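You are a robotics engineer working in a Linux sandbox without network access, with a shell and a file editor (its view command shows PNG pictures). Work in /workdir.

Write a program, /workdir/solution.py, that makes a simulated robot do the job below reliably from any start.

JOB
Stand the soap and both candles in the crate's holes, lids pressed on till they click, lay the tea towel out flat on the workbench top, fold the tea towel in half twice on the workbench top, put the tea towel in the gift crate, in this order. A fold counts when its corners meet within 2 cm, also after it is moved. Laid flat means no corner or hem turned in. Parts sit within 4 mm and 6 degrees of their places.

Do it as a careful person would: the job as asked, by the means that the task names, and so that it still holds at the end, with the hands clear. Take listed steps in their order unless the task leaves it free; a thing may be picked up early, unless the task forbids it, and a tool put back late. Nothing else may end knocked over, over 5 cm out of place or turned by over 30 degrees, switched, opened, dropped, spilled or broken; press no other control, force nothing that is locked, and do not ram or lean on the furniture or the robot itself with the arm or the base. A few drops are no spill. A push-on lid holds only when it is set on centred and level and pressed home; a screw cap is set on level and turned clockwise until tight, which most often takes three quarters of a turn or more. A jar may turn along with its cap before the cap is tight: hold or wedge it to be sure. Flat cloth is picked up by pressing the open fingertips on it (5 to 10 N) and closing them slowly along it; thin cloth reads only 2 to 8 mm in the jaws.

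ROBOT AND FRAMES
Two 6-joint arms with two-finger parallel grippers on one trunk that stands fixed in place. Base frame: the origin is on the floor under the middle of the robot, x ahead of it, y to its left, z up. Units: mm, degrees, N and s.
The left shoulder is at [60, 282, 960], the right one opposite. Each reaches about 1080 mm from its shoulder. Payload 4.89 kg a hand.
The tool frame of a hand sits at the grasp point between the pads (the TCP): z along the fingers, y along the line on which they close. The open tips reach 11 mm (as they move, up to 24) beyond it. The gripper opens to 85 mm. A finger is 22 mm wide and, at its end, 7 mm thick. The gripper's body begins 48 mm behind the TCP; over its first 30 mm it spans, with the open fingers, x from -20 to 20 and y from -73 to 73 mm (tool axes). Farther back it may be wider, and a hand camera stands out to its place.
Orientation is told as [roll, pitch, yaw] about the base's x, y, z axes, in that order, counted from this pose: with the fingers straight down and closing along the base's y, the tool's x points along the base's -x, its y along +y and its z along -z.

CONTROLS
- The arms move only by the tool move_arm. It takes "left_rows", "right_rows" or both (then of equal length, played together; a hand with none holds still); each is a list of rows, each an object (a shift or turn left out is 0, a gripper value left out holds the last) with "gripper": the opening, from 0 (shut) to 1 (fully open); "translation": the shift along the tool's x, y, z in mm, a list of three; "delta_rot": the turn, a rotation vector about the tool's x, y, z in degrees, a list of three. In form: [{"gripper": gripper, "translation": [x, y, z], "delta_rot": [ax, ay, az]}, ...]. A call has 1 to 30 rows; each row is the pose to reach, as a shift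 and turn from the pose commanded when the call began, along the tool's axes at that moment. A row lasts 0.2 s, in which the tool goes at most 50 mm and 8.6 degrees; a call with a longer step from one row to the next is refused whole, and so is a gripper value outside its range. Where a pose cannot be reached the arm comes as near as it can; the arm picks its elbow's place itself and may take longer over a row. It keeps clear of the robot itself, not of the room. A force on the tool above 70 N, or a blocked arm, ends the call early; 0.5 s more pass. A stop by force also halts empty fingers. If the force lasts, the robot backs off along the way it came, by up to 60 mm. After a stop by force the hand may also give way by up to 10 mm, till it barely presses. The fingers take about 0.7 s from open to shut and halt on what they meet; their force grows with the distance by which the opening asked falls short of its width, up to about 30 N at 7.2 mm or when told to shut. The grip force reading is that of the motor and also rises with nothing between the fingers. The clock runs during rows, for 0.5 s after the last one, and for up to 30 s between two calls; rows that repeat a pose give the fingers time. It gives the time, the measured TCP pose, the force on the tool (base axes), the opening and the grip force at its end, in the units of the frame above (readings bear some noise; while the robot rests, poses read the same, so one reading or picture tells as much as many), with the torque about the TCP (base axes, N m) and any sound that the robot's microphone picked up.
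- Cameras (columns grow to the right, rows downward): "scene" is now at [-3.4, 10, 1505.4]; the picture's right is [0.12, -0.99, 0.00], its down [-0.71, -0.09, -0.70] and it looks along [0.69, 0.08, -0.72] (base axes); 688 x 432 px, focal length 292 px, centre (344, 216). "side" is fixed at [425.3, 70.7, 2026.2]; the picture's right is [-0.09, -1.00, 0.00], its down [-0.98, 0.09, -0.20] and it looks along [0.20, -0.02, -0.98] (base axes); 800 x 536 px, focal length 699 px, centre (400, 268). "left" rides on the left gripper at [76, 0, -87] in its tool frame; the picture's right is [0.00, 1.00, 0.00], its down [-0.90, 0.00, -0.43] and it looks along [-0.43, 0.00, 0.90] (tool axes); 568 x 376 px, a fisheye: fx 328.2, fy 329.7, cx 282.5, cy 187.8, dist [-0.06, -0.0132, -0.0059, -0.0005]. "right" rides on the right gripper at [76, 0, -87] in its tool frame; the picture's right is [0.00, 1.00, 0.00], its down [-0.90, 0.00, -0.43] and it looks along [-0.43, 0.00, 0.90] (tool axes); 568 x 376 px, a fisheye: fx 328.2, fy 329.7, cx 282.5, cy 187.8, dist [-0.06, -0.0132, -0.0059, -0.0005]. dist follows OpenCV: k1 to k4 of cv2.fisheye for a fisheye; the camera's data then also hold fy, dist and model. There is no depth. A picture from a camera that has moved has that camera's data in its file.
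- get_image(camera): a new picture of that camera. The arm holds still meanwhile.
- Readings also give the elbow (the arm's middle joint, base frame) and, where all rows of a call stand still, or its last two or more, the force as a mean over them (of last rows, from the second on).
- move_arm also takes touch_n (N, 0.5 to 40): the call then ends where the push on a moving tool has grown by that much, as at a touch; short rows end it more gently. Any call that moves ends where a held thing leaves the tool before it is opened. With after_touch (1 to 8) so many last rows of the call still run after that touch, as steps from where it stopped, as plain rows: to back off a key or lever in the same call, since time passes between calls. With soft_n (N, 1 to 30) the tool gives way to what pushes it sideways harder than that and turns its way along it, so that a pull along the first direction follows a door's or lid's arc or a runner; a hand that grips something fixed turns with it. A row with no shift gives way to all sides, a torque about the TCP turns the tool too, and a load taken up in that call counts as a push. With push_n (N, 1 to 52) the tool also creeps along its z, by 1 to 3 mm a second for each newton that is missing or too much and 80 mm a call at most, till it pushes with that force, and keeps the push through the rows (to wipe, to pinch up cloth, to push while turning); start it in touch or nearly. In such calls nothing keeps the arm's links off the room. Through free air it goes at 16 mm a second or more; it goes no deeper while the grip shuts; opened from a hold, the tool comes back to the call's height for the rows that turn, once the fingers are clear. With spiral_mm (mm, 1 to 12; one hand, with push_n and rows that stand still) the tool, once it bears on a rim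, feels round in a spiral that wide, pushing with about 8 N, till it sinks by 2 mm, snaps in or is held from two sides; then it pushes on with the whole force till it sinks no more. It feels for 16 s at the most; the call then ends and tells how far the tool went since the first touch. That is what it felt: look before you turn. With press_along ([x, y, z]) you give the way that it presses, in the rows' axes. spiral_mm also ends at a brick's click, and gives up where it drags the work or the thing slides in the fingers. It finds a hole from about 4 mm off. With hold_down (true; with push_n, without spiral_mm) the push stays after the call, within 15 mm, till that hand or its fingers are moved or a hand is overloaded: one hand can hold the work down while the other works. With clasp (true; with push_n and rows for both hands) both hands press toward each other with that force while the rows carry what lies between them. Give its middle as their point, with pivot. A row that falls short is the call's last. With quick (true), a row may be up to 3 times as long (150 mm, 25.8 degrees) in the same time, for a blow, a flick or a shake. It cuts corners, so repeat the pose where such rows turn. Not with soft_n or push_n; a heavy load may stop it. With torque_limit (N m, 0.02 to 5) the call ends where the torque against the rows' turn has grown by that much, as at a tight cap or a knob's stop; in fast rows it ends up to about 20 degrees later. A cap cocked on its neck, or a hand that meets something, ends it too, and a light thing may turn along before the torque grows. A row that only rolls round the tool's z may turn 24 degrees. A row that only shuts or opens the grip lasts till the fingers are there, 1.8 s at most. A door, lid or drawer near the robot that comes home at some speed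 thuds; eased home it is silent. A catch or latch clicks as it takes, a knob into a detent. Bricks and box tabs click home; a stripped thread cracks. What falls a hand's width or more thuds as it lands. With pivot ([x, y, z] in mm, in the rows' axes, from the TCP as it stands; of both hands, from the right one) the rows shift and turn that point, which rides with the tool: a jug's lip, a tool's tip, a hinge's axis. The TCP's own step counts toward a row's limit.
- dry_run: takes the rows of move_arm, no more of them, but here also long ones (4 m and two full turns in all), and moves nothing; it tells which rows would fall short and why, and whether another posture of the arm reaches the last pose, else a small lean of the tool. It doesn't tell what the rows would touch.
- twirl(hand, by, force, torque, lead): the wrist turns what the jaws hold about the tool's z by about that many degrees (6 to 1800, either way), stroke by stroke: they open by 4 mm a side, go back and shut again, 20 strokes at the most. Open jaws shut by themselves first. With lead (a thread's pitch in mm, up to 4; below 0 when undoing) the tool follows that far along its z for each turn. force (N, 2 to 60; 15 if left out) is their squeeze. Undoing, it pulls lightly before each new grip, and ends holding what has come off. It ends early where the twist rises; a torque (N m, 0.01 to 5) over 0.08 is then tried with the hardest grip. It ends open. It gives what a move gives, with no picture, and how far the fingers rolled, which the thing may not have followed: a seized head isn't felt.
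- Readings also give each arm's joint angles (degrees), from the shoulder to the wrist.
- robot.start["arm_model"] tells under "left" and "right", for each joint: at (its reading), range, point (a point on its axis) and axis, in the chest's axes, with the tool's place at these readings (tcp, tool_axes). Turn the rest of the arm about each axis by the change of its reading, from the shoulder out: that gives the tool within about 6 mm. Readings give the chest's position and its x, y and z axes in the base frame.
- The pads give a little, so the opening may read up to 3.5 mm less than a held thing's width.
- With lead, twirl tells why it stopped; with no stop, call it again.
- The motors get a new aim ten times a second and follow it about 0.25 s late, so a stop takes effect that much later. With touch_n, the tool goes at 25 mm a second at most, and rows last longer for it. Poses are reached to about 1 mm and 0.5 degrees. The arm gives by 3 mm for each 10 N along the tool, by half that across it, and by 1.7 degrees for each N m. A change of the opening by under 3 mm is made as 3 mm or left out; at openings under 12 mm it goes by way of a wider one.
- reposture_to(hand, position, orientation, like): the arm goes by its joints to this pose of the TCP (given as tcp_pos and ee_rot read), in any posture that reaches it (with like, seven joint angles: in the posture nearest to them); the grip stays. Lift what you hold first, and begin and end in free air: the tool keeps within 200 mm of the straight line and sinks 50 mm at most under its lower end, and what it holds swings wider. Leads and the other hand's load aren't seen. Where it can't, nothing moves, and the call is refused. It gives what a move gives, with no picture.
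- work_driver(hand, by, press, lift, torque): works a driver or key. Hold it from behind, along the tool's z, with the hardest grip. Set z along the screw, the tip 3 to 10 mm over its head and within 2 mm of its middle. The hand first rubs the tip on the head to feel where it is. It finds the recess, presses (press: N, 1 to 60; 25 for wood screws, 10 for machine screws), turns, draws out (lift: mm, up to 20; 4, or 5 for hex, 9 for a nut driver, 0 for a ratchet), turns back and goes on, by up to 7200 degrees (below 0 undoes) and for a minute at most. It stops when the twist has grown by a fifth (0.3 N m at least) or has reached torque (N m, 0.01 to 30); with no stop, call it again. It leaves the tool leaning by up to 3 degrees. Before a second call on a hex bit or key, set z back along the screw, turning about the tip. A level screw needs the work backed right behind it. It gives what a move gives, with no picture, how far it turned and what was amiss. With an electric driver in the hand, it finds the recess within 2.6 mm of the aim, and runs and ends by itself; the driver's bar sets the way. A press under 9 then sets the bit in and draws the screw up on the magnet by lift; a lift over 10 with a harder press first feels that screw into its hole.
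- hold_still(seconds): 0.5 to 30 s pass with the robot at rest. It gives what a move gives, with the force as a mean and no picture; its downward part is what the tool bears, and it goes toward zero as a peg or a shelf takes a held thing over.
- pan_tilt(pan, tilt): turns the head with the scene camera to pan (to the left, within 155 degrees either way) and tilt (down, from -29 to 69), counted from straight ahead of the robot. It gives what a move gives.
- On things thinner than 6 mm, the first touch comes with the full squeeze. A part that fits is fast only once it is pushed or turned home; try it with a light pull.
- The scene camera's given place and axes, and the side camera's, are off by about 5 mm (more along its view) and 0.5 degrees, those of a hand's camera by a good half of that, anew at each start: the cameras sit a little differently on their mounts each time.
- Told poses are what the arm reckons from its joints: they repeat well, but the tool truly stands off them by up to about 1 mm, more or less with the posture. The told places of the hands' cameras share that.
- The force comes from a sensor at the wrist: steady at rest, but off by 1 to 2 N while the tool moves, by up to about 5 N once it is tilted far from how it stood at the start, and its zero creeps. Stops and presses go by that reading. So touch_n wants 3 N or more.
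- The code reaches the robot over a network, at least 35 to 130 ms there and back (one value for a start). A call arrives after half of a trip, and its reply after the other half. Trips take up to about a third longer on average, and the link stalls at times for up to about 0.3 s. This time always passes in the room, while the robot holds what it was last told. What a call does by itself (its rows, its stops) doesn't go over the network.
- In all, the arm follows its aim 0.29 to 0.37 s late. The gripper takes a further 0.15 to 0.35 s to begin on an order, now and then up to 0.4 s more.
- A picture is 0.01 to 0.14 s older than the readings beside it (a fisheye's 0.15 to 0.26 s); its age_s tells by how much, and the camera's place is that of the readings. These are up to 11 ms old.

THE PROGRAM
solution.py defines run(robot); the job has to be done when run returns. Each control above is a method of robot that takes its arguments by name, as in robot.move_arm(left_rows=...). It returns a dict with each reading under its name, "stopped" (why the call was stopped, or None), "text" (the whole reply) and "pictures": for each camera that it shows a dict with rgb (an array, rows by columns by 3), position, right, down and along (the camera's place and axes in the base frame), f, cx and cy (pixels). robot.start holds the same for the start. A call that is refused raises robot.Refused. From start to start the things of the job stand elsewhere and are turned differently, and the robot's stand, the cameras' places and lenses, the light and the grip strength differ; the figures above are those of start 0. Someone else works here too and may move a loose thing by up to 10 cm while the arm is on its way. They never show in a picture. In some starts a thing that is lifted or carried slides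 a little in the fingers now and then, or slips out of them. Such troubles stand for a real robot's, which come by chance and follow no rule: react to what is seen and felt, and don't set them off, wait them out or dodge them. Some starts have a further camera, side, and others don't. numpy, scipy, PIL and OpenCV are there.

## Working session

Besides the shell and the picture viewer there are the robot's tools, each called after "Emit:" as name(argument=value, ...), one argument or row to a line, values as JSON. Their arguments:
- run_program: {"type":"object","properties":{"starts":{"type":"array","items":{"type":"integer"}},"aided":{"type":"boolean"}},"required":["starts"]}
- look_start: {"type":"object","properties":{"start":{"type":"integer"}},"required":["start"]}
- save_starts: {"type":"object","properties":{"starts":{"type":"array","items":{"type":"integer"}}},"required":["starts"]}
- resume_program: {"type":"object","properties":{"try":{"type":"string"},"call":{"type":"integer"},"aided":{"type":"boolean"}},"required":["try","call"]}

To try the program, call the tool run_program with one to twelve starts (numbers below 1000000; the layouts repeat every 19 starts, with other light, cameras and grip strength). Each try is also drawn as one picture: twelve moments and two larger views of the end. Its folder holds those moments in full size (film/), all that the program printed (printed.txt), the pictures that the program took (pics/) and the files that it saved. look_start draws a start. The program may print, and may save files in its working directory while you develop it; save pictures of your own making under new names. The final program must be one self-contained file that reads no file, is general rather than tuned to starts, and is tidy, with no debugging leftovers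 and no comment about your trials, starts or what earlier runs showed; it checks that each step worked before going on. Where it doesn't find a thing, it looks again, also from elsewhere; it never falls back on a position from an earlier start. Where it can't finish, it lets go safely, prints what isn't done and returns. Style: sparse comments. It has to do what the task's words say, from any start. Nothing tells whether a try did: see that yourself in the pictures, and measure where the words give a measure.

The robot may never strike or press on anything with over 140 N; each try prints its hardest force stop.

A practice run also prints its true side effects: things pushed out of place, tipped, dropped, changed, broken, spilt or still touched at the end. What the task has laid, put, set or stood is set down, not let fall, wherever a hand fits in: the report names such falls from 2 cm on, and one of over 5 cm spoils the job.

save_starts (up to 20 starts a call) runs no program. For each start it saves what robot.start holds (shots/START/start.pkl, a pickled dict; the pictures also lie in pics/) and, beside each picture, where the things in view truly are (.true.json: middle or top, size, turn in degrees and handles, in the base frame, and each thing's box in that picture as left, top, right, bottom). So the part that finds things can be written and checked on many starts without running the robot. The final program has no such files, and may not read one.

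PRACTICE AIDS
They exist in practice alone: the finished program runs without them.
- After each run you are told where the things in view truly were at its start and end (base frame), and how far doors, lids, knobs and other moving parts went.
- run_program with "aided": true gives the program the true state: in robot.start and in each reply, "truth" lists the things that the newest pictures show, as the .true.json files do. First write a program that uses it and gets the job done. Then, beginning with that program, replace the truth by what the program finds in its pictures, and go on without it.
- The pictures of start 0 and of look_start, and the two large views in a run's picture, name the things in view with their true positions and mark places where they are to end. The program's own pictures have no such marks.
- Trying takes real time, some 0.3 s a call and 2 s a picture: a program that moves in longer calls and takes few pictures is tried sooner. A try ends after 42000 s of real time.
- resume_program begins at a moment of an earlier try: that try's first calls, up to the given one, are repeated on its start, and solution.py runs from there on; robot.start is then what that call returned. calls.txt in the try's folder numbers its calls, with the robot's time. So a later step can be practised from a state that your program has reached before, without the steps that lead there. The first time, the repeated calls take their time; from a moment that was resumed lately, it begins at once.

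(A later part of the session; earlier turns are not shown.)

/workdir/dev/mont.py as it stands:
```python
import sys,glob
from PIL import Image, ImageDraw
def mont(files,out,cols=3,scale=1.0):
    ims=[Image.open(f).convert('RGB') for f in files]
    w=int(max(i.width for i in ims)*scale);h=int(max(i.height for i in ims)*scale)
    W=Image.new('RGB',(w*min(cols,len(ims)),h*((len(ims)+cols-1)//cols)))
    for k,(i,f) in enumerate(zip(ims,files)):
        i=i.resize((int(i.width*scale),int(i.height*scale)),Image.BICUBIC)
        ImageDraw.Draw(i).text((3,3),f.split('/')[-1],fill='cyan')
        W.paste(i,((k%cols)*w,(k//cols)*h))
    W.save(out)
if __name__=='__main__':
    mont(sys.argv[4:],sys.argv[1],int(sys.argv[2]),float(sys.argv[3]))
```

```bash
cd /workdir && cat src/e_parts.py
```

```text
# ---------------------------------------------------------------- the soap, the candles and their lids

def finger_spheres(p, r, gap):
    return np.array([[*(p + r @ [x, side * (gap / 2 + radius), tip_reach(gap) - back]), radius]
                     for side in (-1, 1) for x in (-7, 0, 7) for back, radius in ((4, 4), (14, 6), (30, 9))])


class Grasp:
    """A way to hold a part, from where it stands to its seat."""

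    def __init__(self, part, start, end, width):
        self.start, self.end, self.width = start, end, width
        self.inset = 5.0 if part.kind == "lid" else 9.0
        self.opening = min(FULL_GAP, width + 20)

    def pose(self, xy, top, r):
        return at(xy, top - self.inset) - (tip_reach(self.width) - self.inset) * r[:, 2], r


class Packer:
    """Finds the crate, and stands the parts in it."""

    HAND = "left"

    def __init__(self, arms):
        self.arms = arms
        self.crate, self.parts = None, []
        self.filled = {"soap": [False], "candle": [False, False], "lid": [False, False]}
        self.clicked = [False, False]

    def park(self, hand):
        bench = self.arms.bench
        y = min(bench.right + 900, 600) if hand == "left" else min(bench.right + 190, -260)
        self.arms.travel({hand: ([bench.front - 70, y, bench.top + 320], tool())})

    def find_room(self):
        arms = self.arms
        for pan, tilt in ((None, None), (8, 48), (-10, 55), (25, 55), (8, 38)):
            if pan is not None:
                arms.call("pan_tilt", pan=pan, tilt=tilt)
            shot = arms.shot("scene")
            arms.bench = find_bench(shot)
            self.crate = arms.bench and find_crate(shot, arms.bench)
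            if self.crate:
                break
        else:
            raise Trouble("the workbench and the crate were not found")
        self.calibrate()
        bench = arms.bench
        for ahead, aside in ((90, 130), (60, 190), (130, 100)):
            shot = arms.look("right", [bench.front + ahead, bench.right + aside, bench.top], 330)
            exact = shot and find_bench(shot, bench)
            if exact:
                arms.bench = exact
                break
        self.park("right")

    def calibrate(self):
        arms = self.arms
        for turn in (0, 25, -25):
            self.park("left")
            shots = [arms.look("right", at(self.crate.xy, Crate.INSERT), 340, 60 + turn / 2)]
            self.park("right")
            for yaw in (-100, 100, 0):
                shots.append(arms.look("left", at(self.crate.xy, Crate.INSERT), 320, yaw + turn, 15))
            shots = [shot for shot in shots if shot]
            self.crate = find_crate(shots[-1], arms.bench) or self.crate
            found = calibrate(shots, self.crate)
            if found:
                arms.mounts, self.crate = found
                return
        raise Trouble("the cameras could not be made to agree on the crate")

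    def see_crate(self, shot):
        crate = copy.copy(self.crate)
        if crate.snap(shot) < 150:
            crate = find_crate(shot, self.arms.bench, self.crate.yaw + np.arange(-60, 61, 2))
            if crate is None or crate.snap(shot) < 110:
                return False
        self.crate = crate
        return True

    def seated(self, kind, k):
        """The part as it stands in its place."""
        seat = self.crate.slot() if kind == "soap" else self.crate.holes()[k]
        return Part(kind, seat.xy, seat.yaw, Part.SEATS[kind])

    def packed(self):
        return [self.seated(kind, k) for kind, seats in self.filled.items() for k, full in enumerate(seats) if full]

    def check_seats(self, shot):
        """Notes which seats are filled; gives those that the picture tells of."""
        told = set()
        for kind, k in (("soap", 0), ("lid", 0), ("lid", 1), ("candle", 0), ("candle", 1)):
            share = 1.0 if kind == "candle" and self.filled["lid"][k] else self.seated(kind, k).showing(shot)
            if share is not None:
                self.filled[kind][k] = share > (0.4 if self.filled[kind][k] else 0.93)
                told.add((kind, k))
        self.clicked = [clicked and on for clicked, on in zip(self.clicked, self.filled["lid"])]
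        return told

    def survey(self):
        """Looks at the crate, from several sides if need be, till every part is accounted for."""
        arms, self.parts, told = self.arms, [], set()
        for yaw, away in ((0, 320), (-80, 330), (80, 330), (0, 420), (-130, 400), (130, 400)):
            shot = arms.look(self.HAND, at(self.crate.xy, Crate.INSERT), away, yaw)
            if shot is None or not self.see_crate(shot):
                continue
            told |= self.check_seats(shot)
            for part in self.packed():
                shot.hide(part.hull(Crate.INSERT))
            self.parts += [new for new in find_parts(shot, arms.bench, self.crate)
                           if all(old.kind != new.kind or dist(old.xy, new.xy) > 15 for old in self.parts)]
            arms.bench.loose = self.crate.walls() + self.packed() + self.parts
            missing = [seats.count(False) - sum(part.kind == kind for part in self.parts)
                       for kind, seats in self.filled.items()]
            LOG("survey", missing, len(told))
            if not any(missing) and (self.parts or len(told) == 5):
                return
            if min(missing) < 0:
                self.parts = []

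    def next_move(self):
        for kind, seats in self.filled.items():
            moves = [(part, k) for part in self.parts if part.kind == kind for k, full in enumerate(seats)
                     if not full and (kind != "lid" or self.filled["candle"][k])]
            if moves:
                return min(moves, key=lambda move: dist(move[0].xy, self.seated(kind, move[1]).xy))
        return None

    def undone(self):
        return ([f"a {kind} is not in its place" for kind, seats in self.filled.items() if not all(seats)]
                or ["a lid has not clicked"] * (not all(self.clicked)))

    def pack(self):
        pressed = [0, 0]
        for _ in range(22):
            self.survey()
            move = self.next_move()
            slack = [k for k in (0, 1) if self.filled["lid"][k] and not self.clicked[k] and pressed[k] < 3]
            if move is None and not slack:
                break
            try:
                if move:
                    self.transfer(*move)
                    continue
                k = slack[0]
                pressed[k] += 1
                if pressed[k] > 1:
                    self.transfer(self.seated("lid", k), k)
                else:
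                    self.press_lid(k)
            except Trouble:
                self.let_go()

    def let_go(self):
        arms, hand = self.arms, self.HAND
        if 15 < arms.gap(hand) < 75 and arms.state[hand + "_grip_force"] > 12:
            arms.lower(hand, arms.pos(hand)[2] - BENCH_TOP - 24, 5)
            arms.fingers({hand: [arms.gap(hand) + 14] * 2})
        arms.rise(hand, max(10.0, BENCH_TOP + 125 - arms.pos(hand)[2]))

    def room_for(self, p, r, gap, without):
        """Clearance of the arm, and of the fingers, with the hand low over the crate."""
        arm = min(self.arms.clearance({self.HAND: (p + lift * UP, r)}) for lift in (0, 25, 55))
        balls = finger_spheres(p, r, gap)
        return arm, min((solid.gap(balls[:, :3]) - balls[:, 3]).min()
                        for solid in self.arms.bench.loose if solid not in without)

    def choose_grasp(self, part, seat):
        if part.kind == "soap":
            turns = [wrap(seat.yaw - part.yaw, 180) + half for half in (0, 180)]
            options = [(part.yaw + quarter, turn, 70.0 if quarter % 180 else 25.0)
                       for quarter in (0, 90, 180, 270) for turn in turns]
        else:
            options = [(yaw, turn, 2 * part.radius) for yaw in range(-165, 181, 15)
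                       for turn in (0, -30, 30, -60, 60, -90, 90)]
        without = [solid for solid in self.arms.bench.loose if min(dist(solid.xy, p.xy) for p in (part, seat)) < 5
                   and isinstance(solid, Part)]
        best = (np.inf, None)
        for pitch in (0, 10, 20, 30):
            for yaw, turn, width in options:
                cost = pitch + 0.05 * abs(wrap(yaw)) + 0.1 * abs(turn) + 12 * (width == 70)
                if cost >= best[0]:
                    continue
                grasp = Grasp(part, tool(yaw, pitch), tool(yaw + turn, pitch), width)
                arm, fingers = np.min([
                    self.room_for(*grasp.pose(part.xy, part.top, grasp.start), grasp.opening, without),
                    self.room_for(*grasp.pose(seat.xy, seat.top, grasp.end), width + 12, without)], axis=0)
                cost += 3 * max(0, 12 - arm) + 4 * max(0, 6 - fingers)
                if arm > 3 and fingers > 1.5 and cost < best[0]:
                    best = (cost, grasp)
        if best[1] is None:
            raise Trouble(f"there is no room to take the {part.kind}")
        return best[1]

    def pick(self, part, grasp):
        arms, hand = self.arms, self.HAND
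        p, r = grasp.pose(part.xy, part.top, grasp.start)
        arms.travel({hand: (p + 55 * UP, r, grasp.opening)}, settle=3)
        seen = copy.copy(part)
        if seen.snap(arms.shot(hand), (5, 3, 2)) < 0.3 or dist(seen.xy, part.xy) > 5:
            raise Trouble(f"the {part.kind} is not where it was")
        part.xy = (part.xy + seen.xy) / 2
        p, r = grasp.pose(part.xy, part.top, grasp.start)
        if arms.move({hand: (p + 30 * UP, r)}, {hand: (p, r)}, step=5, touch_n=6):
            raise Trouble(f"something is in the way of the {part.kind}")
        arms.fingers({hand: [max(0.0, grasp.width - 12)] * 3})
        if abs(arms.gap(hand) - grasp.width) > 4:
            arms.fingers({hand: [grasp.opening] * 2})
            raise Trouble(f"the {part.kind} was missed")

    def carry(self, part, grasp, goal, r, stop):
        """Takes the held part low over everything on its way, to stop that far above where it is to stand."""
        arms, hand = self.arms, self.HAND
        p0, r0 = arms.pose(hand)
        p1 = grasp.pose(goal.xy, goal.top, r)[0]
        way = np.linspace(p0[:2], p1[:2], 30)
        reach = part.radius + np.linalg.norm(part.half) + 12
        clear = max([Crate.INSERT] + [solid.top for solid in arms.bench.loose if solid is not part
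                                      and solid.beside(way).min() < reach]) + 12
        z = max(p1[2] + max(stop, clear - (goal.top - goal.height)), p0[2])
        arms.move({hand: (at(p0, z), r0)}, {hand: (at(p1, z), r)}, {hand: (p1 + stop * UP, r)},
                  step=18, swing=6, settle=3)
        if abs(arms.gap(hand) - grasp.width) > 4:
            raise Trouble(f"the {part.kind} slipped out")

    def transfer(self, part, k):
        arms, hand, lid = self.arms, self.HAND, part.kind == "lid"
        depth = 7.0 if lid else Crate.INSERT - Crate.FLOOR
        grasp = self.choose_grasp(part, self.seated(part.kind, k))
        self.pick(part, grasp)
        home, yaw, clicks = self.crate.local(part.xy), self.crate.yaw, arms.clicks
        for _ in range(2):
            r = turned(UP, self.crate.yaw - yaw) @ grasp.end
            self.carry(part, grasp, self.seated(part.kind, k), r, depth + 10)
            aim = self.aim(part, grasp, k, depth + 10)
            if aim is not None:
                break
            arms.rise(hand, 90)
            arms.call("hold_still", seconds=0.5)
            self.see_crate(arms.shot(hand))
        if aim is None or not self.insert(*grasp.pose(aim, self.seated(part.kind, k).top, r), depth):
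            back = copy.copy(part)
            back.xy = self.crate.place(home) if self.crate.beside(self.crate.place(home)) < 0 else part.xy
            self.carry(part, grasp, back, turned(UP, self.crate.yaw - yaw) @ grasp.start, 16)
            raise Trouble(f"the {part.kind} did not go in")
        arms.fingers({hand: [grasp.width + 12] * 2})
        arms.rise(hand, 40)
        self.filled[part.kind][k] = True
        arms.bench.loose = self.crate.walls() + self.packed() + [p for p in self.parts if p is not part]
        if lid:
            self.clicked[k] = arms.clicks > clicks
            self.press_lid(k)

    def aim(self, part, grasp, k, above):
        """The seat's middle after a look from right above it, or None if the crate is not where it was."""
        shot, seat = self.arms.shot(self.HAND), self.seated(part.kind, k)
        held = Part(part.kind, seat.xy, seat.yaw, Part.SEATS[part.kind] + above)
        for solid in (held, *self.packed(), *[p for p in self.parts if p is not part]):
            shot.hide(solid.hull())
        crate = copy.copy(self.crate)
        agreeing = crate.snap(shot, (3, 2))
        seen = crate.place(self.crate.local(seat.xy))
        LOG("aim", part.kind, agreeing, seen - seat.xy, crate.yaw - self.crate.yaw)
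        if agreeing < 22:
            return None
        return (seat.xy + seen) / 2 if agreeing > 45 else seat.xy

    def insert(self, p, r, depth):
        arms, hand = self.arms, self.HAND

        def short():
            return arms.pos(hand)[2] - p[2]

        arms.move({hand: (p + (depth + 5) * UP, r)}, {hand: (p - 4 * UP, r)}, step=2.5, touch_n=5)
        LOG("touch", short())
        if short() > 1.5:
            arms.press(hand, 9)
            LOG("press", short())
        if 3 < short() < depth - 6:
            arms.press(hand, 14, 8, soft_n=3)
            LOG("soft", short())
        if 3 < short() < depth + 5:
            arms.press(hand, 11, 3, spiral_mm=3.5)
            LOG("spiral", short())
        return short() <= 3

    def press_lid(self, k):
        arms, hand = self.arms, self.HAND
        now = bearing(arms.rot(hand)[:2, 1]) - 90
        for pitch, yaw in ((pitch, yaw) for pitch in (0, 10, 20, 30) for yaw in (now, 0, -30, 30, -60, 60)):
            r = tool(yaw, pitch)
            p = tips_on(at(self.crate.holes()[k].xy, self.seated("lid", k).top), r, 0.0)
            if min(arms.clearance({hand: (p + lift * UP, r)}) for lift in (-3, 25)) > 6:
                break
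        else:
            raise Trouble("there is no room to press a lid")
        arms.travel({hand: (p + 22 * UP, r, 0.0)}, settle=3)
        clicks = arms.clicks
        if not arms.lower(hand, 27, 5):
            raise Trouble("no lid was felt on the candle")
        for force in (26, 40, 52):
            arms.press(hand, force, 9)
            LOG("lid", force, arms.pos(hand)[2] - p[2], arms.state.get("heard"))
            if self.clicked[k] or arms.clicks > clicks:
                self.clicked[k] = True
                break
        arms.rise(hand, 40)

    def look_at_crate(self):
        for yaw, away in ((0, 330), (-60, 400), (60, 400)):
            shot = self.arms.look(self.HAND, at(self.crate.xy, Crate.INSERT), away, yaw)
            if shot is not None and self.see_crate(shot):
                self.arms.bench.loose = self.crate.walls() + self.packed()
                return shot
        raise Trouble("the crate was not seen")

    def left_limit(self):
        """How far to the left of the crate the bench is bare."""
        bench, start = self.arms.bench, self.crate.rim()[0][:, 1].max() + 10
        shot = self.arms.look(self.HAND, [bench.front + 180, min(start + 60, bench.left - 230), bench.top], 360, 0, gap=0)
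        if shot is None or start > bench.left - 60:
            return start
        view = TopView(shot, (bench.front + 15, start), (bench.front + 350, bench.left - 20), bench.top + 10, 2.0)
        r, g, b = np.moveaxis(view.logs(3.0), -1, 0)
        red, yellow = (v - np.median(v[:, :15][view.seen[:, :15]]) for v in (r - g, g - b))
        taken = opened(view.seen & (abs(red - 0.75 * yellow) > 0.13), 3)
        return view.y[taken].min() if taken.any() else bench.left - 60

    def make_room(self, width):
        """Slides the crate aside till that much of the bench is free to the right of it."""
        bench, crate = self.arms.bench, self.crate
        if crate.rim()[0][:, 1].min() > bench.right + width - 15:
            return
        limit = self.left_limit() - 18
        for share in np.linspace(0, 1, 11):
            goal = Crate(crate.xy, crate.yaw - share * wrap(crate.yaw, 90))
            reach = goal.rim()[0][:, 1].max() - goal.xy[1]
            goal.xy[1] = max(crate.xy[1], min(limit - reach, bench.right + width + reach))
            if goal.xy[1] - reach > bench.right + width - 15:
                break
        LOG("room", limit - bench.right, goal.xy - crate.xy, goal.yaw - crate.yaw)
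        self.slide_crate(goal, 12)

    def slide_crate(self, goal, within):
        arms, hand = self.arms, self.HAND
        for _ in range(4):
            self.look_at_crate()
            crate, turn = self.crate, wrap(goal.yaw - self.crate.yaw)
            LOG("slide", goal.xy - crate.xy, turn)
            if dist(crate.xy, goal.xy) + 2.5 * abs(turn) < within:
                return
            stages = [crate, Crate(crate.xy + max(0.0, np.sign(crate.xy[1] - goal.xy[1])) * (goal.xy - crate.xy),
                                   crate.yaw + turn * (goal.xy[1] > crate.xy[1])), Crate(goal.xy, crate.yaw + turn)]
            arms.bench.loose = []
            holds = []
            for spot, along in (((150, -20), 90), ((-150, -20), 90), ((0, -149), 0), ((90, -149), 0), ((-90, -149), 0),
                                ((150, -100), 90), ((-150, -100), 90)):
                for flip in (0, 180):
                    path = [{hand: (at(c.place(spot), BENCH_TOP + 38), tool(c.yaw + along + flip))} for c in stages]
                    room = min(map(arms.clearance, path[:1] + arms.plan(path[1:], start=path[0])))
                    lever = abs(normal(unit(goal.xy - crate.xy)) @ (crate.place(spot) - crate.xy))
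                    if room > 10 and abs(arms.swing_and_spin(hand, *path[0][hand], *path[-1][hand])[1]) < 100:
                        holds.append((lever + 0.2 * abs(wrap(crate.yaw + along + flip)), len(holds), path))
            if not holds:
                raise Trouble("the crate cannot be taken hold of")
            path = min(holds)[2]
            p, r = path[0][hand]
            arms.travel({hand: (p + 60 * UP, r, 30.0)})
            if not arms.move({hand: (p + 24 * UP, r)}, path[0], step=5, touch_n=6):
                arms.fingers({hand: [0.0] * 3})
                if 2.5 < arms.gap(hand) < 10:
                    arms.move(*path[1:], step=8, swing=2.5, settle=2)
                    LOG("slid", arms.force(hand), arms.gap(hand))
                arms.fingers({hand: [26.0] * 2})
            arms.rise(hand, 70)
        self.look_at_crate()
```

```bash
cd /workdir && cat src/d_sight.py; cat dev/lib.py dev/cl.py dev/dry.py dev/lg.sh; ls runs
```

```text
# ---------------------------------------------------------------- seeing the bench, the crate and the parts

def find_bench(shot, near=None):
    """The bench from its front edge and its ends; near is an earlier guess to be made exact."""
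    step = 3.0 if near is None else 1.5
    low, high = ((300, -1000), (1150, 1200)) if near is None else (
        (near.front - 42, near.right - 45), (near.front + 330, near.left + 48))
    view = TopView(shot, low, high, BENCH_TOP, step)
    r, g, b = np.moveaxis(view.logs(1.3 * step), -1, 0)
    wood = g + 1.5 * (g - b) - 2.0 * abs(r - g - np.median((r - g)[view.seen]))
    seen = ~grown(~view.seen, 3)
    rise_x, rise_y = (np.clip(d / 0.06, -0.3, 1) * seen for d in np.gradient(wood))
    fall_y = np.clip(-np.gradient(wood, axis=1) / 0.06, -0.3, 1) * seen
    wide, deep = round((Bench.WIDTH + 20) / step), round(300 / step)
    sums = np.cumsum(rise_x, axis=1)
    front = (sums[:, wide:] - sums[:, :-wide])[:-deep]
    sums = np.cumsum(rise_y[:, :-wide] + fall_y[:, wide:], axis=0)
    ends = sums[deep:] - sums[:-deep]
    score = cv2.GaussianBlur((front + 2 * ends).astype(np.float32), (0, 0), 1.0)
    best = np.unravel_index(np.argmax(score), score.shape)
    if front[best] * step < 180 or ends[best] * step < 70:
        return None
    return Bench(*(view.place(best) + (20 if near is None else 7, 10)), BENCH_TOP)


class Solid:
    """An upright box or cylinder."""

    def __init__(self, xy, yaw, half, radius, top):
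        self.xy, self.yaw, self.half, self.radius, self.top = np.array(xy, float), yaw, np.array(half), radius, top

    def place(self, local):
        return self.xy + np.asarray(local, float) @ np.array([heading(self.yaw), heading(self.yaw + 90)])

    def local(self, xy):
        return (np.asarray(xy, float)[..., :2] - self.xy) @ np.array([heading(self.yaw), heading(self.yaw + 90)]).T

    def beside(self, xy):
        past = abs(self.local(xy)) - self.half
        return np.linalg.norm(np.maximum(past, 0), axis=-1) + np.minimum(past.max(-1), 0) - self.radius

    def gap(self, points):
        return np.hypot(np.maximum(self.beside(points), 0), np.maximum(points[..., 2] - self.top, 0))

    def rim(self, spacing=3.0):
        """Points of the outline and their outward normals."""
        if self.radius:
            t = np.linspace(0, 2 * np.pi, round(2 * np.pi * self.radius / spacing), endpoint=False)
            normals = np.column_stack([np.cos(t), np.sin(t)])
            return self.xy + self.radius * normals, normals
        points, normals = [], []
        for n in np.array([(1, 0), (0, 1), (-1, 0), (0, -1)]):
            reach = abs(normal(n)) @ self.half - 2.5
            for t in np.linspace(-reach, reach, round(2 * reach / spacing) + 1):
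                points.append(n * self.half + t * normal(n))
                normals.append(n)
        return self.place(points), self.place(normals) - self.xy

    def shift(self, change):
        self.xy, self.yaw = self.xy + change[:2], self.yaw + change[2]


def moved(points, normals, offsets):
    return points + offsets[..., None] * np.pad(normals, [(0, 0)] * (normals.ndim - 1) + [(0, 1)])


def trace_edges(shot, layer, points, normals, reach, least):
    """For each point, how far out along its normal the layer falls most steeply, and whether it does."""
    steps = np.arange(-reach - 2, reach + 2.01, 0.25)
    uv = shot.pixels(moved(points[:, None], normals[:, None], steps))
    cells = [uv[..., 1], uv[..., 0]]
    fall = -ndimage.gaussian_filter1d(ndimage.map_coordinates(layer, cells, order=1), 2.4, axis=1, order=1) * 4
    clear = ndimage.map_coordinates(shot.clear().astype(np.uint8), cells, order=0).all(1)
    rows = np.arange(len(points))
    k = np.argmax(fall[:, 8:-8], axis=1) + 8
    before, peak, after = (fall[rows, k + j] for j in (-1, 0, 1))
    offsets = steps[k] + 0.125 * (after - before) / np.maximum(2 * peak - before - after, 1e-6)
    return offsets, clear & (peak > least) & (peak >= before) & (peak >= after)


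def snap_to_edges(solid, shot, layer, reaches, least):
    """Moves a solid onto its edges in the picture; tells which of them agree."""
    for reach in reaches:
        points, normals = solid.edges(shot.origin)
        offsets, found = trace_edges(shot, layer, points, normals, reach, least)
        arm = points[:, :2] - solid.xy
        rows = np.column_stack([normals, np.radians(arm[:, 0] * normals[:, 1] - arm[:, 1] * normals[:, 0]),
                                np.ones(len(points))])
        weights = found.astype(float)
        for scale in (reach, reach / 2, reach / 4, reach / 6):
            change = np.linalg.solve(rows.T @ (rows * weights[:, None]) + np.diag([0.05, 0.05, 0.02, 5.0]),
                                     rows.T @ (weights * offsets * found))
            miss = offsets - rows @ change
            weights = found / (1 + (miss / scale) ** 2) ** 2
        solid.shift(change)
    return found & (abs(miss) < 1.0)


class Crate(Solid):
    """Its x runs along the row of holes, its y from the towel's compartment to the holes."""

    FLOOR, INSERT, RIM = BENCH_TOP + 6, BENCH_TOP + 26, BENCH_TOP + 32

    def __init__(self, xy, yaw):
        super().__init__(xy, yaw, (153.0, 152.0), 0.0, self.RIM)

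    def box(self, local, half, top, radius=0.0):
        return Solid(self.place(local), self.yaw, half, radius, top)

    def slot(self):
        return self.box((0, 110), (35.7, 13.0), self.INSERT)

    def holes(self):
        return [self.box((x, 110), (0, 0), self.INSERT, 25.6) for x in (-97, 97)]

    def compartment(self):
        return self.box((0, -35.5), (147, 110.5), self.FLOOR)

    def walls(self):
        return ([self.box((x, 0), (3, 152), self.RIM) for x in (-150, 150)]
                + [self.box((0, y), (153, 3), self.RIM) for y in (-149, 149)]
                + [self.box((0, 110.5), (147, 35.5), self.INSERT)])

    def edges(self, _=None):
        """Points at which the lit top faces end, and the way in which it gets darker."""
        points, normals = [], []
        for solid in (self.slot(), *self.holes(), self.box((0, 0), (147, 146), self.RIM)):
            p, n = solid.rim(3.0 if solid.top == self.INSERT else 6.0)
            points.append(np.column_stack([p, np.full(len(p), solid.top)]))
            normals.append(-n)
        p = self.place([(x, 75) for x in range(-135, 136, 6)])
        points.append(np.column_stack([p, np.full(len(p), self.INSERT)]))
        normals.append(np.tile(heading(self.yaw - 90), (len(p), 1)))
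        return np.vstack(points), np.vstack(normals)

    def snap(self, shot, reaches=(6, 3, 2)):
        return snap_to_edges(self, shot, shot.layers()["light"], reaches, 0.045).sum()


def find_crate(shot, bench, yaws=range(0, 360, 2)):
    step = 3.0
    view = TopView(shot, (bench.front - 100, bench.right), (bench.back + 40, bench.left), Crate.INSERT + 3, step)
    slopes = np.dstack(np.gradient(view.logs(2.0).mean(2)))
    slopes *= (~grown(~view.seen, 1) / np.maximum(np.linalg.norm(slopes, axis=2), 0.1))[..., None]
    size = view.x.shape
    spectra = np.fft.rfft2(slopes, axes=(0, 1))
    inside = (view.x > bench.front + 60) & (view.x < bench.back - 120) & (abs(view.y - view.y.mean()) < 440)
    points, normals = Crate((0, 0), 0).edges()
    best = (0.0, None)
    for yaw in yaws:
        turn = np.array([heading(yaw), heading(yaw + 90)])
        cells = np.round(points[:, :2] @ turn / step).astype(int)
        pattern = np.zeros((*size, 2))
        np.add.at(pattern, (cells[:, 0], cells[:, 1]), -normals @ turn)
        score = np.fft.irfft2((spectra * np.fft.rfft2(pattern, axes=(0, 1)).conj()).sum(2), size) * inside
        cell = np.unravel_index(np.argmax(score), size)
        if score[cell] > best[0]:
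            best = (score[cell], Crate(view.place(cell), yaw))
    return best[1] if best[0] > 0.25 * len(points) else None


class Part(Solid):
    SHAPES = {"soap": ((35.0, 12.5), 0.0, 48.0, 42.0), "candle": ((0, 0), 25.0, 48.0, 42.0),
              "lid": ((0, 0), 25.5, 20.0, 8.0)}
    LEVELS = {"soap": 0.8, "candle": 0.5, "lid": 0.5}
    SEATS = {"soap": Crate.FLOOR, "candle": Crate.FLOOR, "lid": Crate.FLOOR + 41}

    def __init__(self, kind, xy, yaw, foot):
        half, radius, self.height, self.side = self.SHAPES[kind]
        super().__init__(xy, yaw, half, radius, foot + self.height)
        self.kind = kind

    def edges(self, eye):
        """The silhouette: the top's far side and the foot's near side."""
        points, normals = self.rim()
        far = ((points - eye[:2]) * normals).sum(1) > 0
        return np.column_stack([points, np.where(far, self.top, self.top - self.side)]), normals

    def ring(self, margin, z):
        points, normals = self.rim()
        return np.column_stack([points + margin * normals, np.full(len(points), z)])

    def hull(self, lowest=0.0):
        return np.vstack([self.ring(3, self.top), self.ring(3, max(lowest, self.top - self.height))])

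    def snap(self, shot, reaches=(12, 7, 3, 2)):
        return snap_to_edges(self, shot, shot.layers()[self.kind], reaches, 0.08).mean()

    def showing(self, shot):
        """The share of its top's border that has its colour, or None if that is hidden."""
        cells = shot.pixels(self.ring(-2.0 if self.kind == "candle" else -4.0, self.top)).T[::-1]
        clear = ndimage.map_coordinates(shot.clear().astype(np.uint8), cells, order=0) > 0
        coloured = ndimage.map_coordinates(shot.layers()[self.kind], cells, order=1) > 0.8 * self.LEVELS[self.kind]
        return coloured[clear].mean() if clear.mean() > 0.6 else None


def find_parts(shot, bench, crate):
    """The soap, the candles and the lids that stand upright in the picture."""
    layers, parts = shot.layers(), []
    for kind, level in Part.LEVELS.items():
        labels, _ = ndimage.label(opened(ndimage.binary_fill_holes(closed(shot.clear() & (layers[kind] > level), 2)), 3))
        for index, cut in enumerate(ndimage.find_objects(labels), 1):
            pixels = (np.argwhere(labels[cut] == index) + [cut[0].start, cut[1].start])[::3, ::-1]
            part = stand_part(kind, pixels, shot, bench, crate) if len(pixels) > 80 else None
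            if part is not None and all(dist(part.xy, p.xy) > 15 for p in parts if p.kind == kind):
                parts.append(part)
    return parts


def stand_part(kind, pixels, shot, bench, crate):
    """Tries the levels on which a blob of a part's colour may stand."""
    best, on_candle = (0.45, None), Part.SEATS["lid"] + 7
    for foot in [Crate.FLOOR, BENCH_TOP, Crate.INSERT] + [on_candle] * (kind == "lid"):
        part = Part(kind, (0, 0), 0, foot)
        spots = shot.on_level(pixels, part.top - part.side / 2)[:, :2]
        part.xy = spots.mean(0)
        under = (on_candle if kind == "lid" and min(hole.beside(part.xy) for hole in crate.holes()) < 0
                 else Crate.FLOOR if crate.compartment().beside(part.xy) < 0
                 else Crate.INSERT if crate.beside(part.xy) < 0 else BENCH_TOP)
        if foot != under or not (bench.front < part.xy[0] < bench.back and bench.right < part.xy[1] < bench.left):
            continue
        for turn in (0, -15, 15) if kind == "soap" else (0,):
            guess = copy.copy(part)
            guess.yaw = bearing(fit_line(spots)[1]) + turn
            share = guess.snap(shot)
            if share > best[0]:
                best = (share, guess)
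    return best[1]


def calibrate(shots, crate):
    """Finds the mounts of the hands' cameras that make all views of the crate agree, and the crate with them."""
    hands = sorted({shot.hand for shot in shots})
    spread = np.tile([3.0, 3.0, 3.0, 0.35, 0.35, 0.35], len(hands))
    local, ways = Crate((0, 0), 0).edges()

    def apply(x):
        for shot in shots:
            shot.remount(x[3:].reshape(-1, 6)[hands.index(shot.hand)])
        return Crate(x[:2], x[2])

    def misses(x, traced):
        model = apply(x)
        return np.concatenate([((model.local(shot.on_level(pixels, local[found, 2:])) - local[found, :2])
                                * ways[found]).sum(1) for shot, (found, pixels) in zip(shots, traced)])

    x = np.concatenate([crate.xy, [crate.yaw], 0 * spread])
    for reach in (9, 7, 5, 3, 2, 1.5):
        points, normals = apply(x).edges()
        traced = []
        for shot in shots:
            offsets, found = trace_edges(shot, shot.layers()["light"], points, normals, reach, 0.045)
            traced.append((found, shot.pixels(moved(points, normals, offsets))[found]))
        weights = 1.0
        for scale in (reach / 2, reach / 3, reach / 4):
            x = optimize.least_squares(
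                lambda x: np.concatenate([weights * misses(x, traced) / scale / 3, x[3:] / spread]), x, max_nfev=4).x
            weights = 1 / (1 + (misses(x, traced) / scale) ** 2)
    if (abs(misses(x, traced)) < 0.7).sum() < 130 * len(shots) or abs(x[3:] / spread).max() > 4.5:
        return None
    return dict(zip(hands, x[3:].reshape(-1, 6))), apply(x)


import glob,json,pickle,sys,os
sys.path.insert(0,'/workdir/dev')
exec(''.join(open(f).read() for f in sorted(glob.glob('/workdir/src/[a-z]_*.py'))))
from room import things
def rot_of(r): return Rotation.from_euler('xyz',r,degrees=True).as_matrix()@FINGERS_DOWN
def start_shot(s,cam):
    st=pickle.load(open(f'/workdir/shots/{s}/start.pkl','rb'))
    poses={h:(np.array(st[h+'_tcp_pos']),rot_of(st[h+'_ee_rot'])) for h in HANDS}
    return Shot(st['pictures'][cam],poses,{h:st[h+'_finger_gap'] for h in HANDS},cam if cam in HANDS else None)
def true_bench(s):
    b=[t for t in things(s%19) if t['name']=='workbench top'][0]['top']
    return Bench(b[0]-229.5,b[1]-590,740.0)
def file_shot(path,gap=85):
    c=json.load(open(path.replace('.png','.json'))); c['rgb']=cv2.imread(path)[:,:,::-1].copy()
    cam=path.split('_')[-1][:-4]
    if cam not in HANDS: return Shot(c)
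    A=np.column_stack([c[k] for k in('right','down','along')]); M=np.array([[0,1,0],[-.9025,0,-.4307],[-.4307,0,.9025]]).T
    R=A@M.T; p=np.array(c['position'])-R@[76,0,-87]
    return Shot(c,{cam:(p,R)},{cam:gap},cam)
def draw_cloth(cl,marks=(),ymax=760):
    v=cl.view; im=v.rgb.clip(0,255).astype(np.uint8).copy(); im[~cl.seen]//=2
    f=lambda p:tuple(int(round(t)) for t in ((np.array(p[:2])-v.low)/v.step)[::-1])
    if cl.found:
        for p,r in zip(cl.outline[::2],cl.real[::2]): cv2.circle(im,f(p),0,(0,160,0) if r else (255,0,255))
        for c in cl.corners:
            cv2.circle(im,f(c.tip),5,(0,0,255) if c.true else (255,255,0),1)
            if c.true:
                cv2.line(im,f(c.tip),f(c.tip+c.hem*c.hem_run),(255,0,0)); cv2.line(im,f(c.tip),f(c.tip+c.edge*c.edge_run),(0,0,255))
    for m in marks: cv2.drawMarker(im,f(m),(0,255,255),0,8)
    return np.ascontiguousarray(im[:,:ymax][::-1,::-1])
def sheet(ims,cols,path='/workdir/viz/m.png',labels=None,scale=1):
    h=max(i.shape[0] for i in ims);w=max(i.shape[1] for i in ims)
    W=np.zeros((h*((len(ims)+cols-1)//cols),w*min(cols,len(ims)),3),np.uint8)
    for k,i in enumerate(ims):
        W[k//cols*h:k//cols*h+i.shape[0],k%cols*w:k%cols*w+i.shape[1]]=i
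        if labels: cv2.putText(W,str(labels[k]),(k%cols*w+4,k//cols*h+18),0,0.55/min(scale,1),(0,255,255),1 if scale>0.7 else 2)
    if scale!=1: W=cv2.resize(W,None,fx=scale,fy=scale,interpolation=cv2.INTER_AREA if scale<1 else cv2.INTER_CUBIC)
    cv2.imwrite(path,W[:,:,::-1])
def saved(run,k):
    d=pickle.load(open(f'/workdir/runs/{run}/shot{k:03d}.pkl','rb')); sh=Shot.__new__(Shot); sh.__dict__.update(d['sh']); sh._clear=sh._layers=None
    return sh,(Bench(*d['bench'],740.0) if d['bench'] else None)
def true_crate(s):
    c=[t for t in things(s%19) if t['name']=='gift crate' and 'centre' in t][0]; return Crate(c['centre'][:2],c['yaw'])
from lib import *
# cl.py cols scale run:k,k  -> picture and cloth analysis
ims=[];L=[]
for a in sys.argv[3:]:
    run,ks=a.split(':')
    for k in ks.split(','):
        sh,B=saved(run,int(k)); ims+= [sh.rgb, draw_cloth(Cloth(sh,B))[-400:,-700:]]; L+=[run[4:]+' '+k,'']
sheet(ims,int(sys.argv[1]),labels=L,scale=float(sys.argv[2]))
# runs an experiment body on the kinematic fake
from fake import *
import traceback
body=open('/tmp/body.py').read()
def restore(robot,st,n=0):
    B=Bench(*st['bench'],740.); a=FA(B); P=Packer(a); P.crate=Crate(st['crate'][:2],st['crate'][2]); B.loose=P.crate.walls(); g['A']=a; return a,P
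g.update(LOG=print,restore=restore,guarded=lambda f:f)
exec(body,g)
try: g['run'](None); print('dry ok',g['A'].rows,g['A'].least)
except Exception: print(traceback.format_exc()[-700:])
for d in "$@"; do echo == $d; grep -v "STATE\| room \| slid" runs/$d/log.txt | sed 's/\.0\b//g; s/, /,/g' | cut -c1-${W:-150} | tail -n ${N:-60}; done
002_start0
003_start2
004_start2
005_start2
006_start14
006_start2
006_start7
007_start7
008_start7
009_start0
009_start17
009_start8
010_start4
011_start4
012_start20
012_start21
012_start23
012_start32
012_start36
013_start13
013_start17
013_start22
013_start28
013_start30
013_start34
014_start13
014_start17
014_start39
014_start44
014_start48
014_start52
014_start57
014_start78
015_start0
015_start14
015_start17
015_start2
015_start4
015_start7
015_start8
016_start0
016_start11
016_start13
016_start14
016_start17
016_start2
016_start4
016_start8
017_start14
018_start0
019_start0
019_start11
019_start14
019_start17
019_start4
019_start8
020_start14
021_start14
022_start14
023_start14
024_start14
025_start14
026_start14
027_start14
028_start14
029_start14
030_start14
```

```bash
cd /workdir && N=40 W=190 bash dev/lg.sh 019_start0 019_start4 019_start8 019_start11 019_start17 | cut -c1-190; ls runs/019_start0 | head -50 | tr '\n' ' '
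```

```text
== 019_start0
217 c96 TW hang [[162,306,575],[172,289,104],[151,362,18],[168,272,298]] 0.1 575
217 c96 end [147,330,6]
233 c101 TW trail [[160,118,453],[137,166,1],[154,349,3],[188,107,173]] 0.2 453
240 c105 take left [155.8,345.5] True 0 10 [[-0,-1]]
247 c107 pinched {'left': 2.6}
264 c111 span 566.2 True [[-0,-5,0],[-0,4,-0]] [2.6,2]
267 c114 TW diag [[176,187,327],[180,605,134],[165,792,375],[183,412,158]] 0.1 375
275 c117 TW laid [[307,25,36],[115,434,1],[293,629,85],[161,251,5]] 0.4 85
275 c117 known [('right',False),('left',False)]
286 c122 apex right [([56,36],True)]
288 c124 take right [165.7,254.6] True 0 0 [[1,-1]]
295 c126 pinched {'right': 2.3}
302 c129 span 373.6 True [[-0,-3,-0],[-0,4,-1]] [2.6,2]
305 c131 span 372 True [[0,-2,-0],[-1,3,-1]] [2.6,2]
306 c132 HELD {'left': (0,10),'right': (0,0)} 372
306 c132 TROUBLE the hands are not on a long edge
306 c133 TW trouble [[173,148,104],[135,359,187],[159,599,368],[181,179,367]] 0.2 369
323 c141 TW start [[242,141,5],[190,371,1],[211,612,5],[213,162,2]] 0.3 51
323 c141 [[211,160]]
326 c143 take right [203.7,604.8] False 0 0 []
333 c145 pinched {'right': 3.3}
348 c151 TW hang [[193,352,45],[178,359,318],[173,311,596],[267,354,161]] 0.1 603
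348 c151 end [191,330,34]
362 c155 TW trail [[192,340,11],[165,208,176],[175,121,447],[253,107,9]] 0.1 454
371 c159 take left [196.1,335] True 15 20 [[-5,-3]]
372 c161 take left [190.7,332.1] True 15 20 [[1,0]]
379 c163 pinched {'left': 2.3}
394 c167 span 532.6 True [[-1,-5,-1],[-1,6,-1]] [2.3,3.3]
398 c170 TW diag [[165,764,381],[226,364,180],[171,172,364],[166,565,143]] 0.2 381
404 c172 TW laid [[288,633,91],[228,261,3],[295,51,83],[127,423,2]] 0.3 92
404 c172 known [('left',True)]
414 c177 apex left [([23,-39],True)]
417 c179 take left [132.6,406.3] True 0 0 [[1,-0]]
423 c181 pinched {'left': 2.3}
431 c184 span 373.7 True [[-0,-3,-0],[-1,3,-1]] [2.3,3.3]
434 c186 span 372.8 True [[-0,-2,0],[-0,3,-1]] [2.3,3.3]
434 c187 HELD {'right': (0,0),'left': (0,0)} 372.8
434 c187 TROUBLE the hands are not on a long edge
434 c188 TW trouble [[148,618,85],[218,282,136],[170,172,365],[179,589,369]] 0.2 377
452 c195 END 42044 [([212,164],False),([305,281],False),([301,583],False),([186,607],True)]
== 019_start4
62 c29 TW hang [[68,321,334],[250,308,53],[200,341,141],[186,304,608]] 0.1 608
62 c29 end [237,330,66]
76 c33 TW trail [[146,195,147],[262,321,3],[210,273,3],[178,113,427]] 0.2 427
86 c37 take left [265.3,321.9] True -15 -10 [[-3,-1]]
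94 c39 pinched {'left': 2.8}
109 c43 span 531.1 True [[-1,-5,-1],[-0,6,1]] [2.8,2.1]
113 c46 TW diag [[154,355,147],[178,740,350],[112,537,139],[172,159,366]] 0.2 373
120 c48 TW laid [[144,246,15],[304,624,59],[98,428,1],[300,52,88]] 0.4 89
120 c48 known [('right',False),('left',True)]
130 c53 apex right [([39,6],True)]
132 c55 take right [149.4,258.6] True 0 0 []
132 c55 TROUBLE the towel is not where it was
132 c56 TW trouble [[152,260,15],[304,624,58],[82,468,1],[386,146,5]] 0.5 69
145 c63 TW start [[152,260,15],[314,640,1],[82,468,1],[386,146,5]] 0.5 36
145 c63 [[150,257],[371,130],[83,468]]
148 c65 take right [150.1,256.6] True 0 0 []
148 c65 TROUBLE the towel is not where it was
148 c66 TW trouble [[152,260,15],[314,640,1],[82,468,1],[386,146,5]] 0.5 36
153 c70 TW start [[152,260,15],[314,640,1],[82,468,1],[386,146,5]] 0.5 36
153 c70 [[150,257],[83,468]]
156 c72 take right [84.6,467] False 0 0 [[-2,2]]
162 c74 pinched {'right': 2.4}
175 c79 TW hang [[158,394,53],[212,350,295],[180,310,604],[146,282,145]] 0.1 604
175 c79 end [151,330,6]
191 c84 TW trail [[198,297,7],[208,172,173],[184,123,483],[202,82,21]] 0.1 483
199 c88 take left [173,310.8] True 0 0 [[-0,0]]
204 c90 pinched {'left': 3.1}
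220 c94 span 536.1 True [[-0,-5,0],[-0,5,0]] [3.1,2.4]
223 c97 TW diag [[170,747,347],[170,379,129],[178,171,371],[180,573,158]] 0.1 374
230 c99 TW laid [[300,627,58],[102,259,1],[300,61,91],[150,449,5]] 0.4 91
230 c99 known [('right',False),('left',False)]
241 c104 apex right [([-5,28],True)]
243 c106 take right [105.3,277.4] True 0 0 [[0,-0]]
254 c108 pinched {'right': 2.8}
262 c111 span 384.2 True [[-0,-3,-0],[0,3,1]] [3.1,2.8]
268 c114 span 385.6 True [[-0,-3,-0],[-0,3,1]] [3.1,2.8]
272 c116 HELD {'left': (0,0),'right': (0,0)} 385.6
272 c116 TROUBLE the hands are not on a long edge
272 c117 TW trouble [[168,596,349],[178,172,364],[164,180,79],[110,523,136]] 0.2 376
289 c124 END 46979 [([218,170],False),([218,622],False)]
== 019_start8
142 c60 TW laid [[164,286,16],[280,618,82],[112,440,1],[301,70,56]] 0.4 94
142 c60 known [('right',False)]
153 c65 apex right [([53,70],True)]
156 c67 take right [162.7,309.4] True 0 0 [[1,-3]]
161 c69 pinched {'right': 2.7}
168 c72 span 358 True [[0,-3,-0],[-1,4,1]] [7.6,2.3]
173 c75 span 358.5 True [[-0,-4,-0],[-0,4,0]] [7.6,2.3]
177 c77 HELD {'left': (0,0),'right': (0,0)} 358.5
177 c77 TROUBLE the hands are not on a long edge
177 c78 TW trouble [[185,174,361],[157,564,387],[115,348,181],[180,216,81]] 0.2 388
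194 c86 TW start [[204,174,17],[189,572,2],[163,326,1],[224,196,1]] 0.2 53
194 c86 [[159,324]]
197 c88 take right [158.7,323.9] True 0 0 [[2,1]]
213 c90 pinched {'right': 8}
225 c95 TW hang [[156,264,408],[131,322,299],[159,298,399],[218,392,297]] 0.1 571
225 c95 end [133,330,300]
239 c99 TW trail [[169,122,1],[118,272,1],[144,144,1],[223,316,33]] 0.2 155
256 c106 take right [213.2,329] False 0 0 []
263 c108 pinched {'right': 5.2}
279 c114 TW hang [[239,308,349],[227,428,89],[120,250,186],[146,318,586]] 0.1 598
279 c114 end [245,330,30]
293 c118 TW trail [[211,76,203],[170,330,21],[165,94,28],[146,138,449]] 0.1 458
302 c122 take left [164.7,326.8] False 0 0 []
308 c124 pinched {'left': 2.3}
321 c127 span 496.9 True [[0,-4,0],[-0,5,0]] [2.3,3.6]
327 c130 span 514.3 True [[0,-6,0],[-0,6,0]] [2.3,3.6]
333 c133 span 517.7 True [[0,-6,0],[-0,6,-0]] [2.3,3.6]
336 c136 TW diag [[161,336,162],[177,730,368],[155,544,133],[142,194,369]] 0.1 376
343 c138 TW laid [[147,222,10],[299,618,72],[111,428,1],[267,84,74]] 0.4 85
343 c138 known []
353 c143 apex right [([26,-9],True)]
356 c145 take right [136.4,240.5] True 0 0 []
356 c145 TROUBLE the towel is not where it was
356 c146 TW trouble [[139,242,8],[300,618,72],[99,458,1],[311,114,44]] 0.5 77
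368 c153 TW start [[139,242,8],[348,626,1],[99,458,1],[332,120,55]] 0.5 55
368 c153 [[137,239],[96,459]]
371 c155 take right [97.4,456] False 0 0 []
371 c155 TROUBLE the towel is not where it was
371 c156 TW trouble [[139,242,8],[348,626,1],[99,458,1],[332,120,55]] 0.5 55
376 c159 END 84904 [([136,239],True),([354,91],False),([344,624],False),([95,458],True)]
== 019_start11
64 c31 TW start [[237,54,1],[362,126,1],[218,136,35],[103,28,1]] 0.2 65
64 c31 [[376,121],[102,30]]
64 c31 no pose [102.2,30.1] [1,0]
65 c32 no pose [311.5,141] [-0.1,-1]
70 c35 take right [225.4,140.2] False 0 30 []
82 c37 pinched {'right': 8.7}
95 c44 TW start [[219,386,1],[341,462,1],[209,490,35],[88,356,1]] 0.2 57
95 c44 [[348,474],[87,355]]
102 c46 take right [347.7,473.9] True -45 -30 [[-10,-3]]
112 c49 take right [337.9,471] True 0 -40 [[1,-0]]
123 c51 pinched {'right': 6.4}
141 c57 TW hang [[152,310,111],[208,332,456],[196,328,464],[166,406,124]] 0.1 570
141 c57 end [159,330,86]
156 c61 TW trail [[219,294,9],[203,128,257],[184,120,252],[100,324,8]] 0.1 370
164 c65 take left [99.6,321.9] False 0 0 []
171 c67 pinched {'left': 2.5}
183 c70 span 468.4 True [[1,-2,0],[1,3,-0]] [2.5,2.8]
188 c73 span 471.4 True [[1,-4,1],[1,4,0]] [2.5,2.8]
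192 c76 TW diag [[190,586,86],[167,214,246],[185,244,238],[168,690,369]] 0.2 369
192 c76 HELD {'right': (0,-40),'left': (0,0)} 471.4
197 c78 TW before [[355,492,53],[354,112,203],[364,148,204],[331,590,336]] 0.2 336
207 c81 TW down [[295,500,9],[84,150,1],[154,148,9],[16,584,24]] 0.6 28
218 c85 TW flat [[294,502,9],[82,150,1],[154,146,2],[46,586,8]] 0.6 25
224 c88 END 92625 [([20,117],False),([32,95],True),([300,507],True),([38,594],False)]
== 019_start17
68 c32 TW start [[230,67,1],[356,140,1],[212,156,32],[112,40,1]] 0.2 74
68 c32 [[109,41],[364,143]]
72 c34 take right [109.1,41.2] True -30 40 [[0,1]]
78 c36 pinched {'right': 2.9}
92 c42 TW hang [[166,305,329],[164,331,70],[196,392,175],[162,330,606]] 0.1 606
92 c42 end [167,330,92]
105 c46 TW trail [[194,112,132],[122,381,1],[298,121,1],[166,139,400]] 0.3 400
113 c50 take left [119.4,383.3] True 0 0 [[0,-1]]
120 c52 pinched {'left': 2.5}
134 c56 span 522.5 True [[0,-8,0],[0,8,-0]] [2.5,2.9]
138 c59 TW diag [[128,343,159],[170,743,371],[150,544,127],[164,185,382]] 0.2 382
144 c61 TW laid [[116,238,12],[296,631,80],[112,434,1],[288,86,94]] 0.4 94
144 c61 known [('right',False),('left',False)]
154 c66 apex right [([-5,-1],True)]
156 c68 take right [105.4,252.6] True 0 0 []
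156 c68 TROUBLE the towel is not where it was
156 c69 TW trouble [[110,251,13],[298,632,81],[104,459,1],[346,95,2]] 0.5 81
168 c76 TW start [[110,251,13],[316,638,4],[104,459,1],[346,95,2]] 0.6 30
168 c76 [[106,251],[343,91],[104,462]]
171 c78 take right [106.4,250.8] True 0 0 []
171 c78 TROUBLE the towel is not where it was
171 c79 TW trouble [[110,251,13],[316,638,4],[104,459,1],[346,95,2]] 0.6 30
176 c83 TW start [[110,251,13],[316,638,4],[104,459,1],[346,95,2]] 0.6 30
176 c83 [[106,251],[343,90],[104,462]]
179 c85 take right [104.4,459] False 0 0 []
179 c85 TROUBLE the towel is not where it was
179 c86 TW trouble [[110,251,13],[316,638,4],[104,459,1],[346,95,2]] 0.6 30
184 c89 END 85273 [([106,251],True),([344,90],True),([104,462],True)]
calls.txt film film.png log.txt pics printed.txt shot001.pkl shot004.pkl shot007.pkl shot009.pkl shot011.pkl shot013.pkl shot016.pkl shot018.pkl shot026.pkl shot030.pkl shot033.pkl shot040.pkl shot047.pkl shot049.pkl shot051.pkl shot067.pkl shot069.pkl shot085.pkl shot088.pkl shot095.pkl shot103.pkl shot105.pkl shot122.pkl shot124.pkl shot140.pkl shot143.pkl shot150.pkl shot157.pkl shot159.pkl shot161.pkl shot177.pkl shot179.pkl shot195.pkl solution.py v031_start.jpg v041_hang.jpg v045_trail.jpg v060_diag.jpg v062_laid.jpg v078_trouble.jpg v086_start.jpg v096_hang.jpg v101_trail.jpg v114_diag.jpg 
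```

```bash
cd /workdir && N=40 W=190 bash dev/lg.sh 021_start14 028_start14 029_start14; ls runs/028_start14 runs/029_start14 | tr '\n' ' '; python3 dev/mont.py viz/m.png 4 0.75 runs/028_start14/v* runs/029_start14/v*
```

```text
== 021_start14
357 c144 right 0 -20
360 c145 left 0 0
375 c148 pinched {'right': 5.3,'left': 2.3}
375 c149 TW pinched [[32,616,1],[70,154,3],[260,120,0],[274,588,0]] 0.8 25
387 c153 span 464.5 True [[-1,-3,1],[-0,3,-1]] [2.1,2.3]
392 c156 span 464.7 True [[-0,-3,-0],[0,3,-1]] [2.1,2.3]
396 c159 TW hang [[182,684,105],[164,220,68],[180,200,330],[184,668,314]] 0.1 361
402 c161 TW before [[358,592,77],[334,128,36],[350,102,305],[350,578,286]] 0.1 326
412 c164 TW down [[224,596,18],[258,128,1],[-2,104,2],[12,578,9]] 0.8 18
418 c167 TW released [[222,596,19],[252,128,1],[-26,112,-58],[-40,582,-78]] 0.8 19
425 c170 END 114616 [([254,124],True),([229,606],True)]
432 c173 pressed [[0.1,-0.2,1.6],[0.7,-1.2,2.5]] [[-1,0,6],[-1,1,6]]
437 c174 wiped [[0.3,-1.2,1.6],[0.5,-0.6,2.5]] [[-2,-1,7],[-1,1,3]]
438 c176 TW w1 [[326,598,16],[328,126,1],[2,124,1],[4,600,1]] 1 16
445 c179 CRASH AttributeError("'NoneType' object has no attribute 'area'") run:1753 run:1783
== 028_start14
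447 c180 line {'left': 180,'right': 0} {'left': 0,'right': 0}
465 c184 pinched {'left': 3.9,'right': 2.8} [[1,0,5],[0,0,5]]
465 c184 tilt 35 {'left': 10,'right': 0}
474 c187 TW hung [[356,234,35],[346,222,32],[28,212,19],[36,230,17]] 0.1 262
474 c187 [2.3,2.8]
483 c190 TW down [[354,284,1],[348,270,1],[22,266,1],[28,270,1]] 0.5 27
489 c193 TW laid [[354,284,1],[346,270,1],[22,266,1],[28,270,1]] 0.5 17
498 c197 TW end [[354,284,1],[346,270,1],[22,266,1],[28,270,1]] 0.5 17
500 c198 line {'left': 0,'right': 0} {'left': 0,'right': 0}
519 c202 pinched {'left': 5.5,'right': 7.6} [[1,-0,14],[1,0,14]]
519 c202 tilt 35 {'left': 0,'right': 0}
525 c204 TW hung [[294,308,1],[286,282,13],[258,278,12],[260,286,10]] 0.1 173
525 c204 [4.8,3.9]
530 c206 TW down [[274,312,1],[240,282,2],[236,280,1],[242,288,1]] 0.3 35
535 c209 TW laid [[268,332,1],[240,300,2],[234,296,1],[240,304,1]] 0.3 29
543 c213 TW end [[268,332,1],[240,300,2],[234,296,1],[240,304,1]] 0.3 29
== 029_start14
501 c200 TW corner [[354,284,1],[346,270,1],[22,266,1],[28,270,1]] 0.5 17
505 c201 line {'left': 0,'right': 0} {'left': 0,'right': 0}
526 c206 TW pinch [[354,300,1],[346,290,2],[24,288,1],[32,290,1]] 0.5 33
539 c209 TW pinch [[328,284,1],[314,276,2],[58,266,2],[64,272,1]] 0.4 34
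539 c209 pinched {'left': 8.1,'right': 6.9} [[1,0,14],[1,1,14]]
539 c209 tilt 35 {'left': 0,'right': 0}
544 c211 TW hung [[254,298,6],[288,286,14],[256,278,11],[260,286,11]] 0.1 171
544 c211 [3.7,3.9]
550 c213 TW down [[256,294,1],[238,284,5],[232,280,1],[236,288,2]] 0.3 36
555 c216 TW laid [[256,294,1],[238,284,6],[232,280,1],[236,288,2]] 0.3 34
563 c220 TW end [[256,294,1],[238,284,6],[232,280,1],[236,288,2]] 0.3 34
runs/028_start14: calls.txt film film.png log.txt pics printed.txt shot196.pkl shot212.pkl solution.py v187_hung.jpg v190_down.jpg v193_laid.jpg v197_end.jpg v204_hung.jpg v206_down.jpg v209_laid.jpg v213_end.jpg  runs/029_start14: calls.txt film film.png log.txt pics printed.txt shot199.pkl shot219.pkl solution.py v200_corner.jpg v206_pinch.jpg v209_pinch.jpg v211_hung.jpg v213_down.jpg v216_laid.jpg v220_end.jpg 
```

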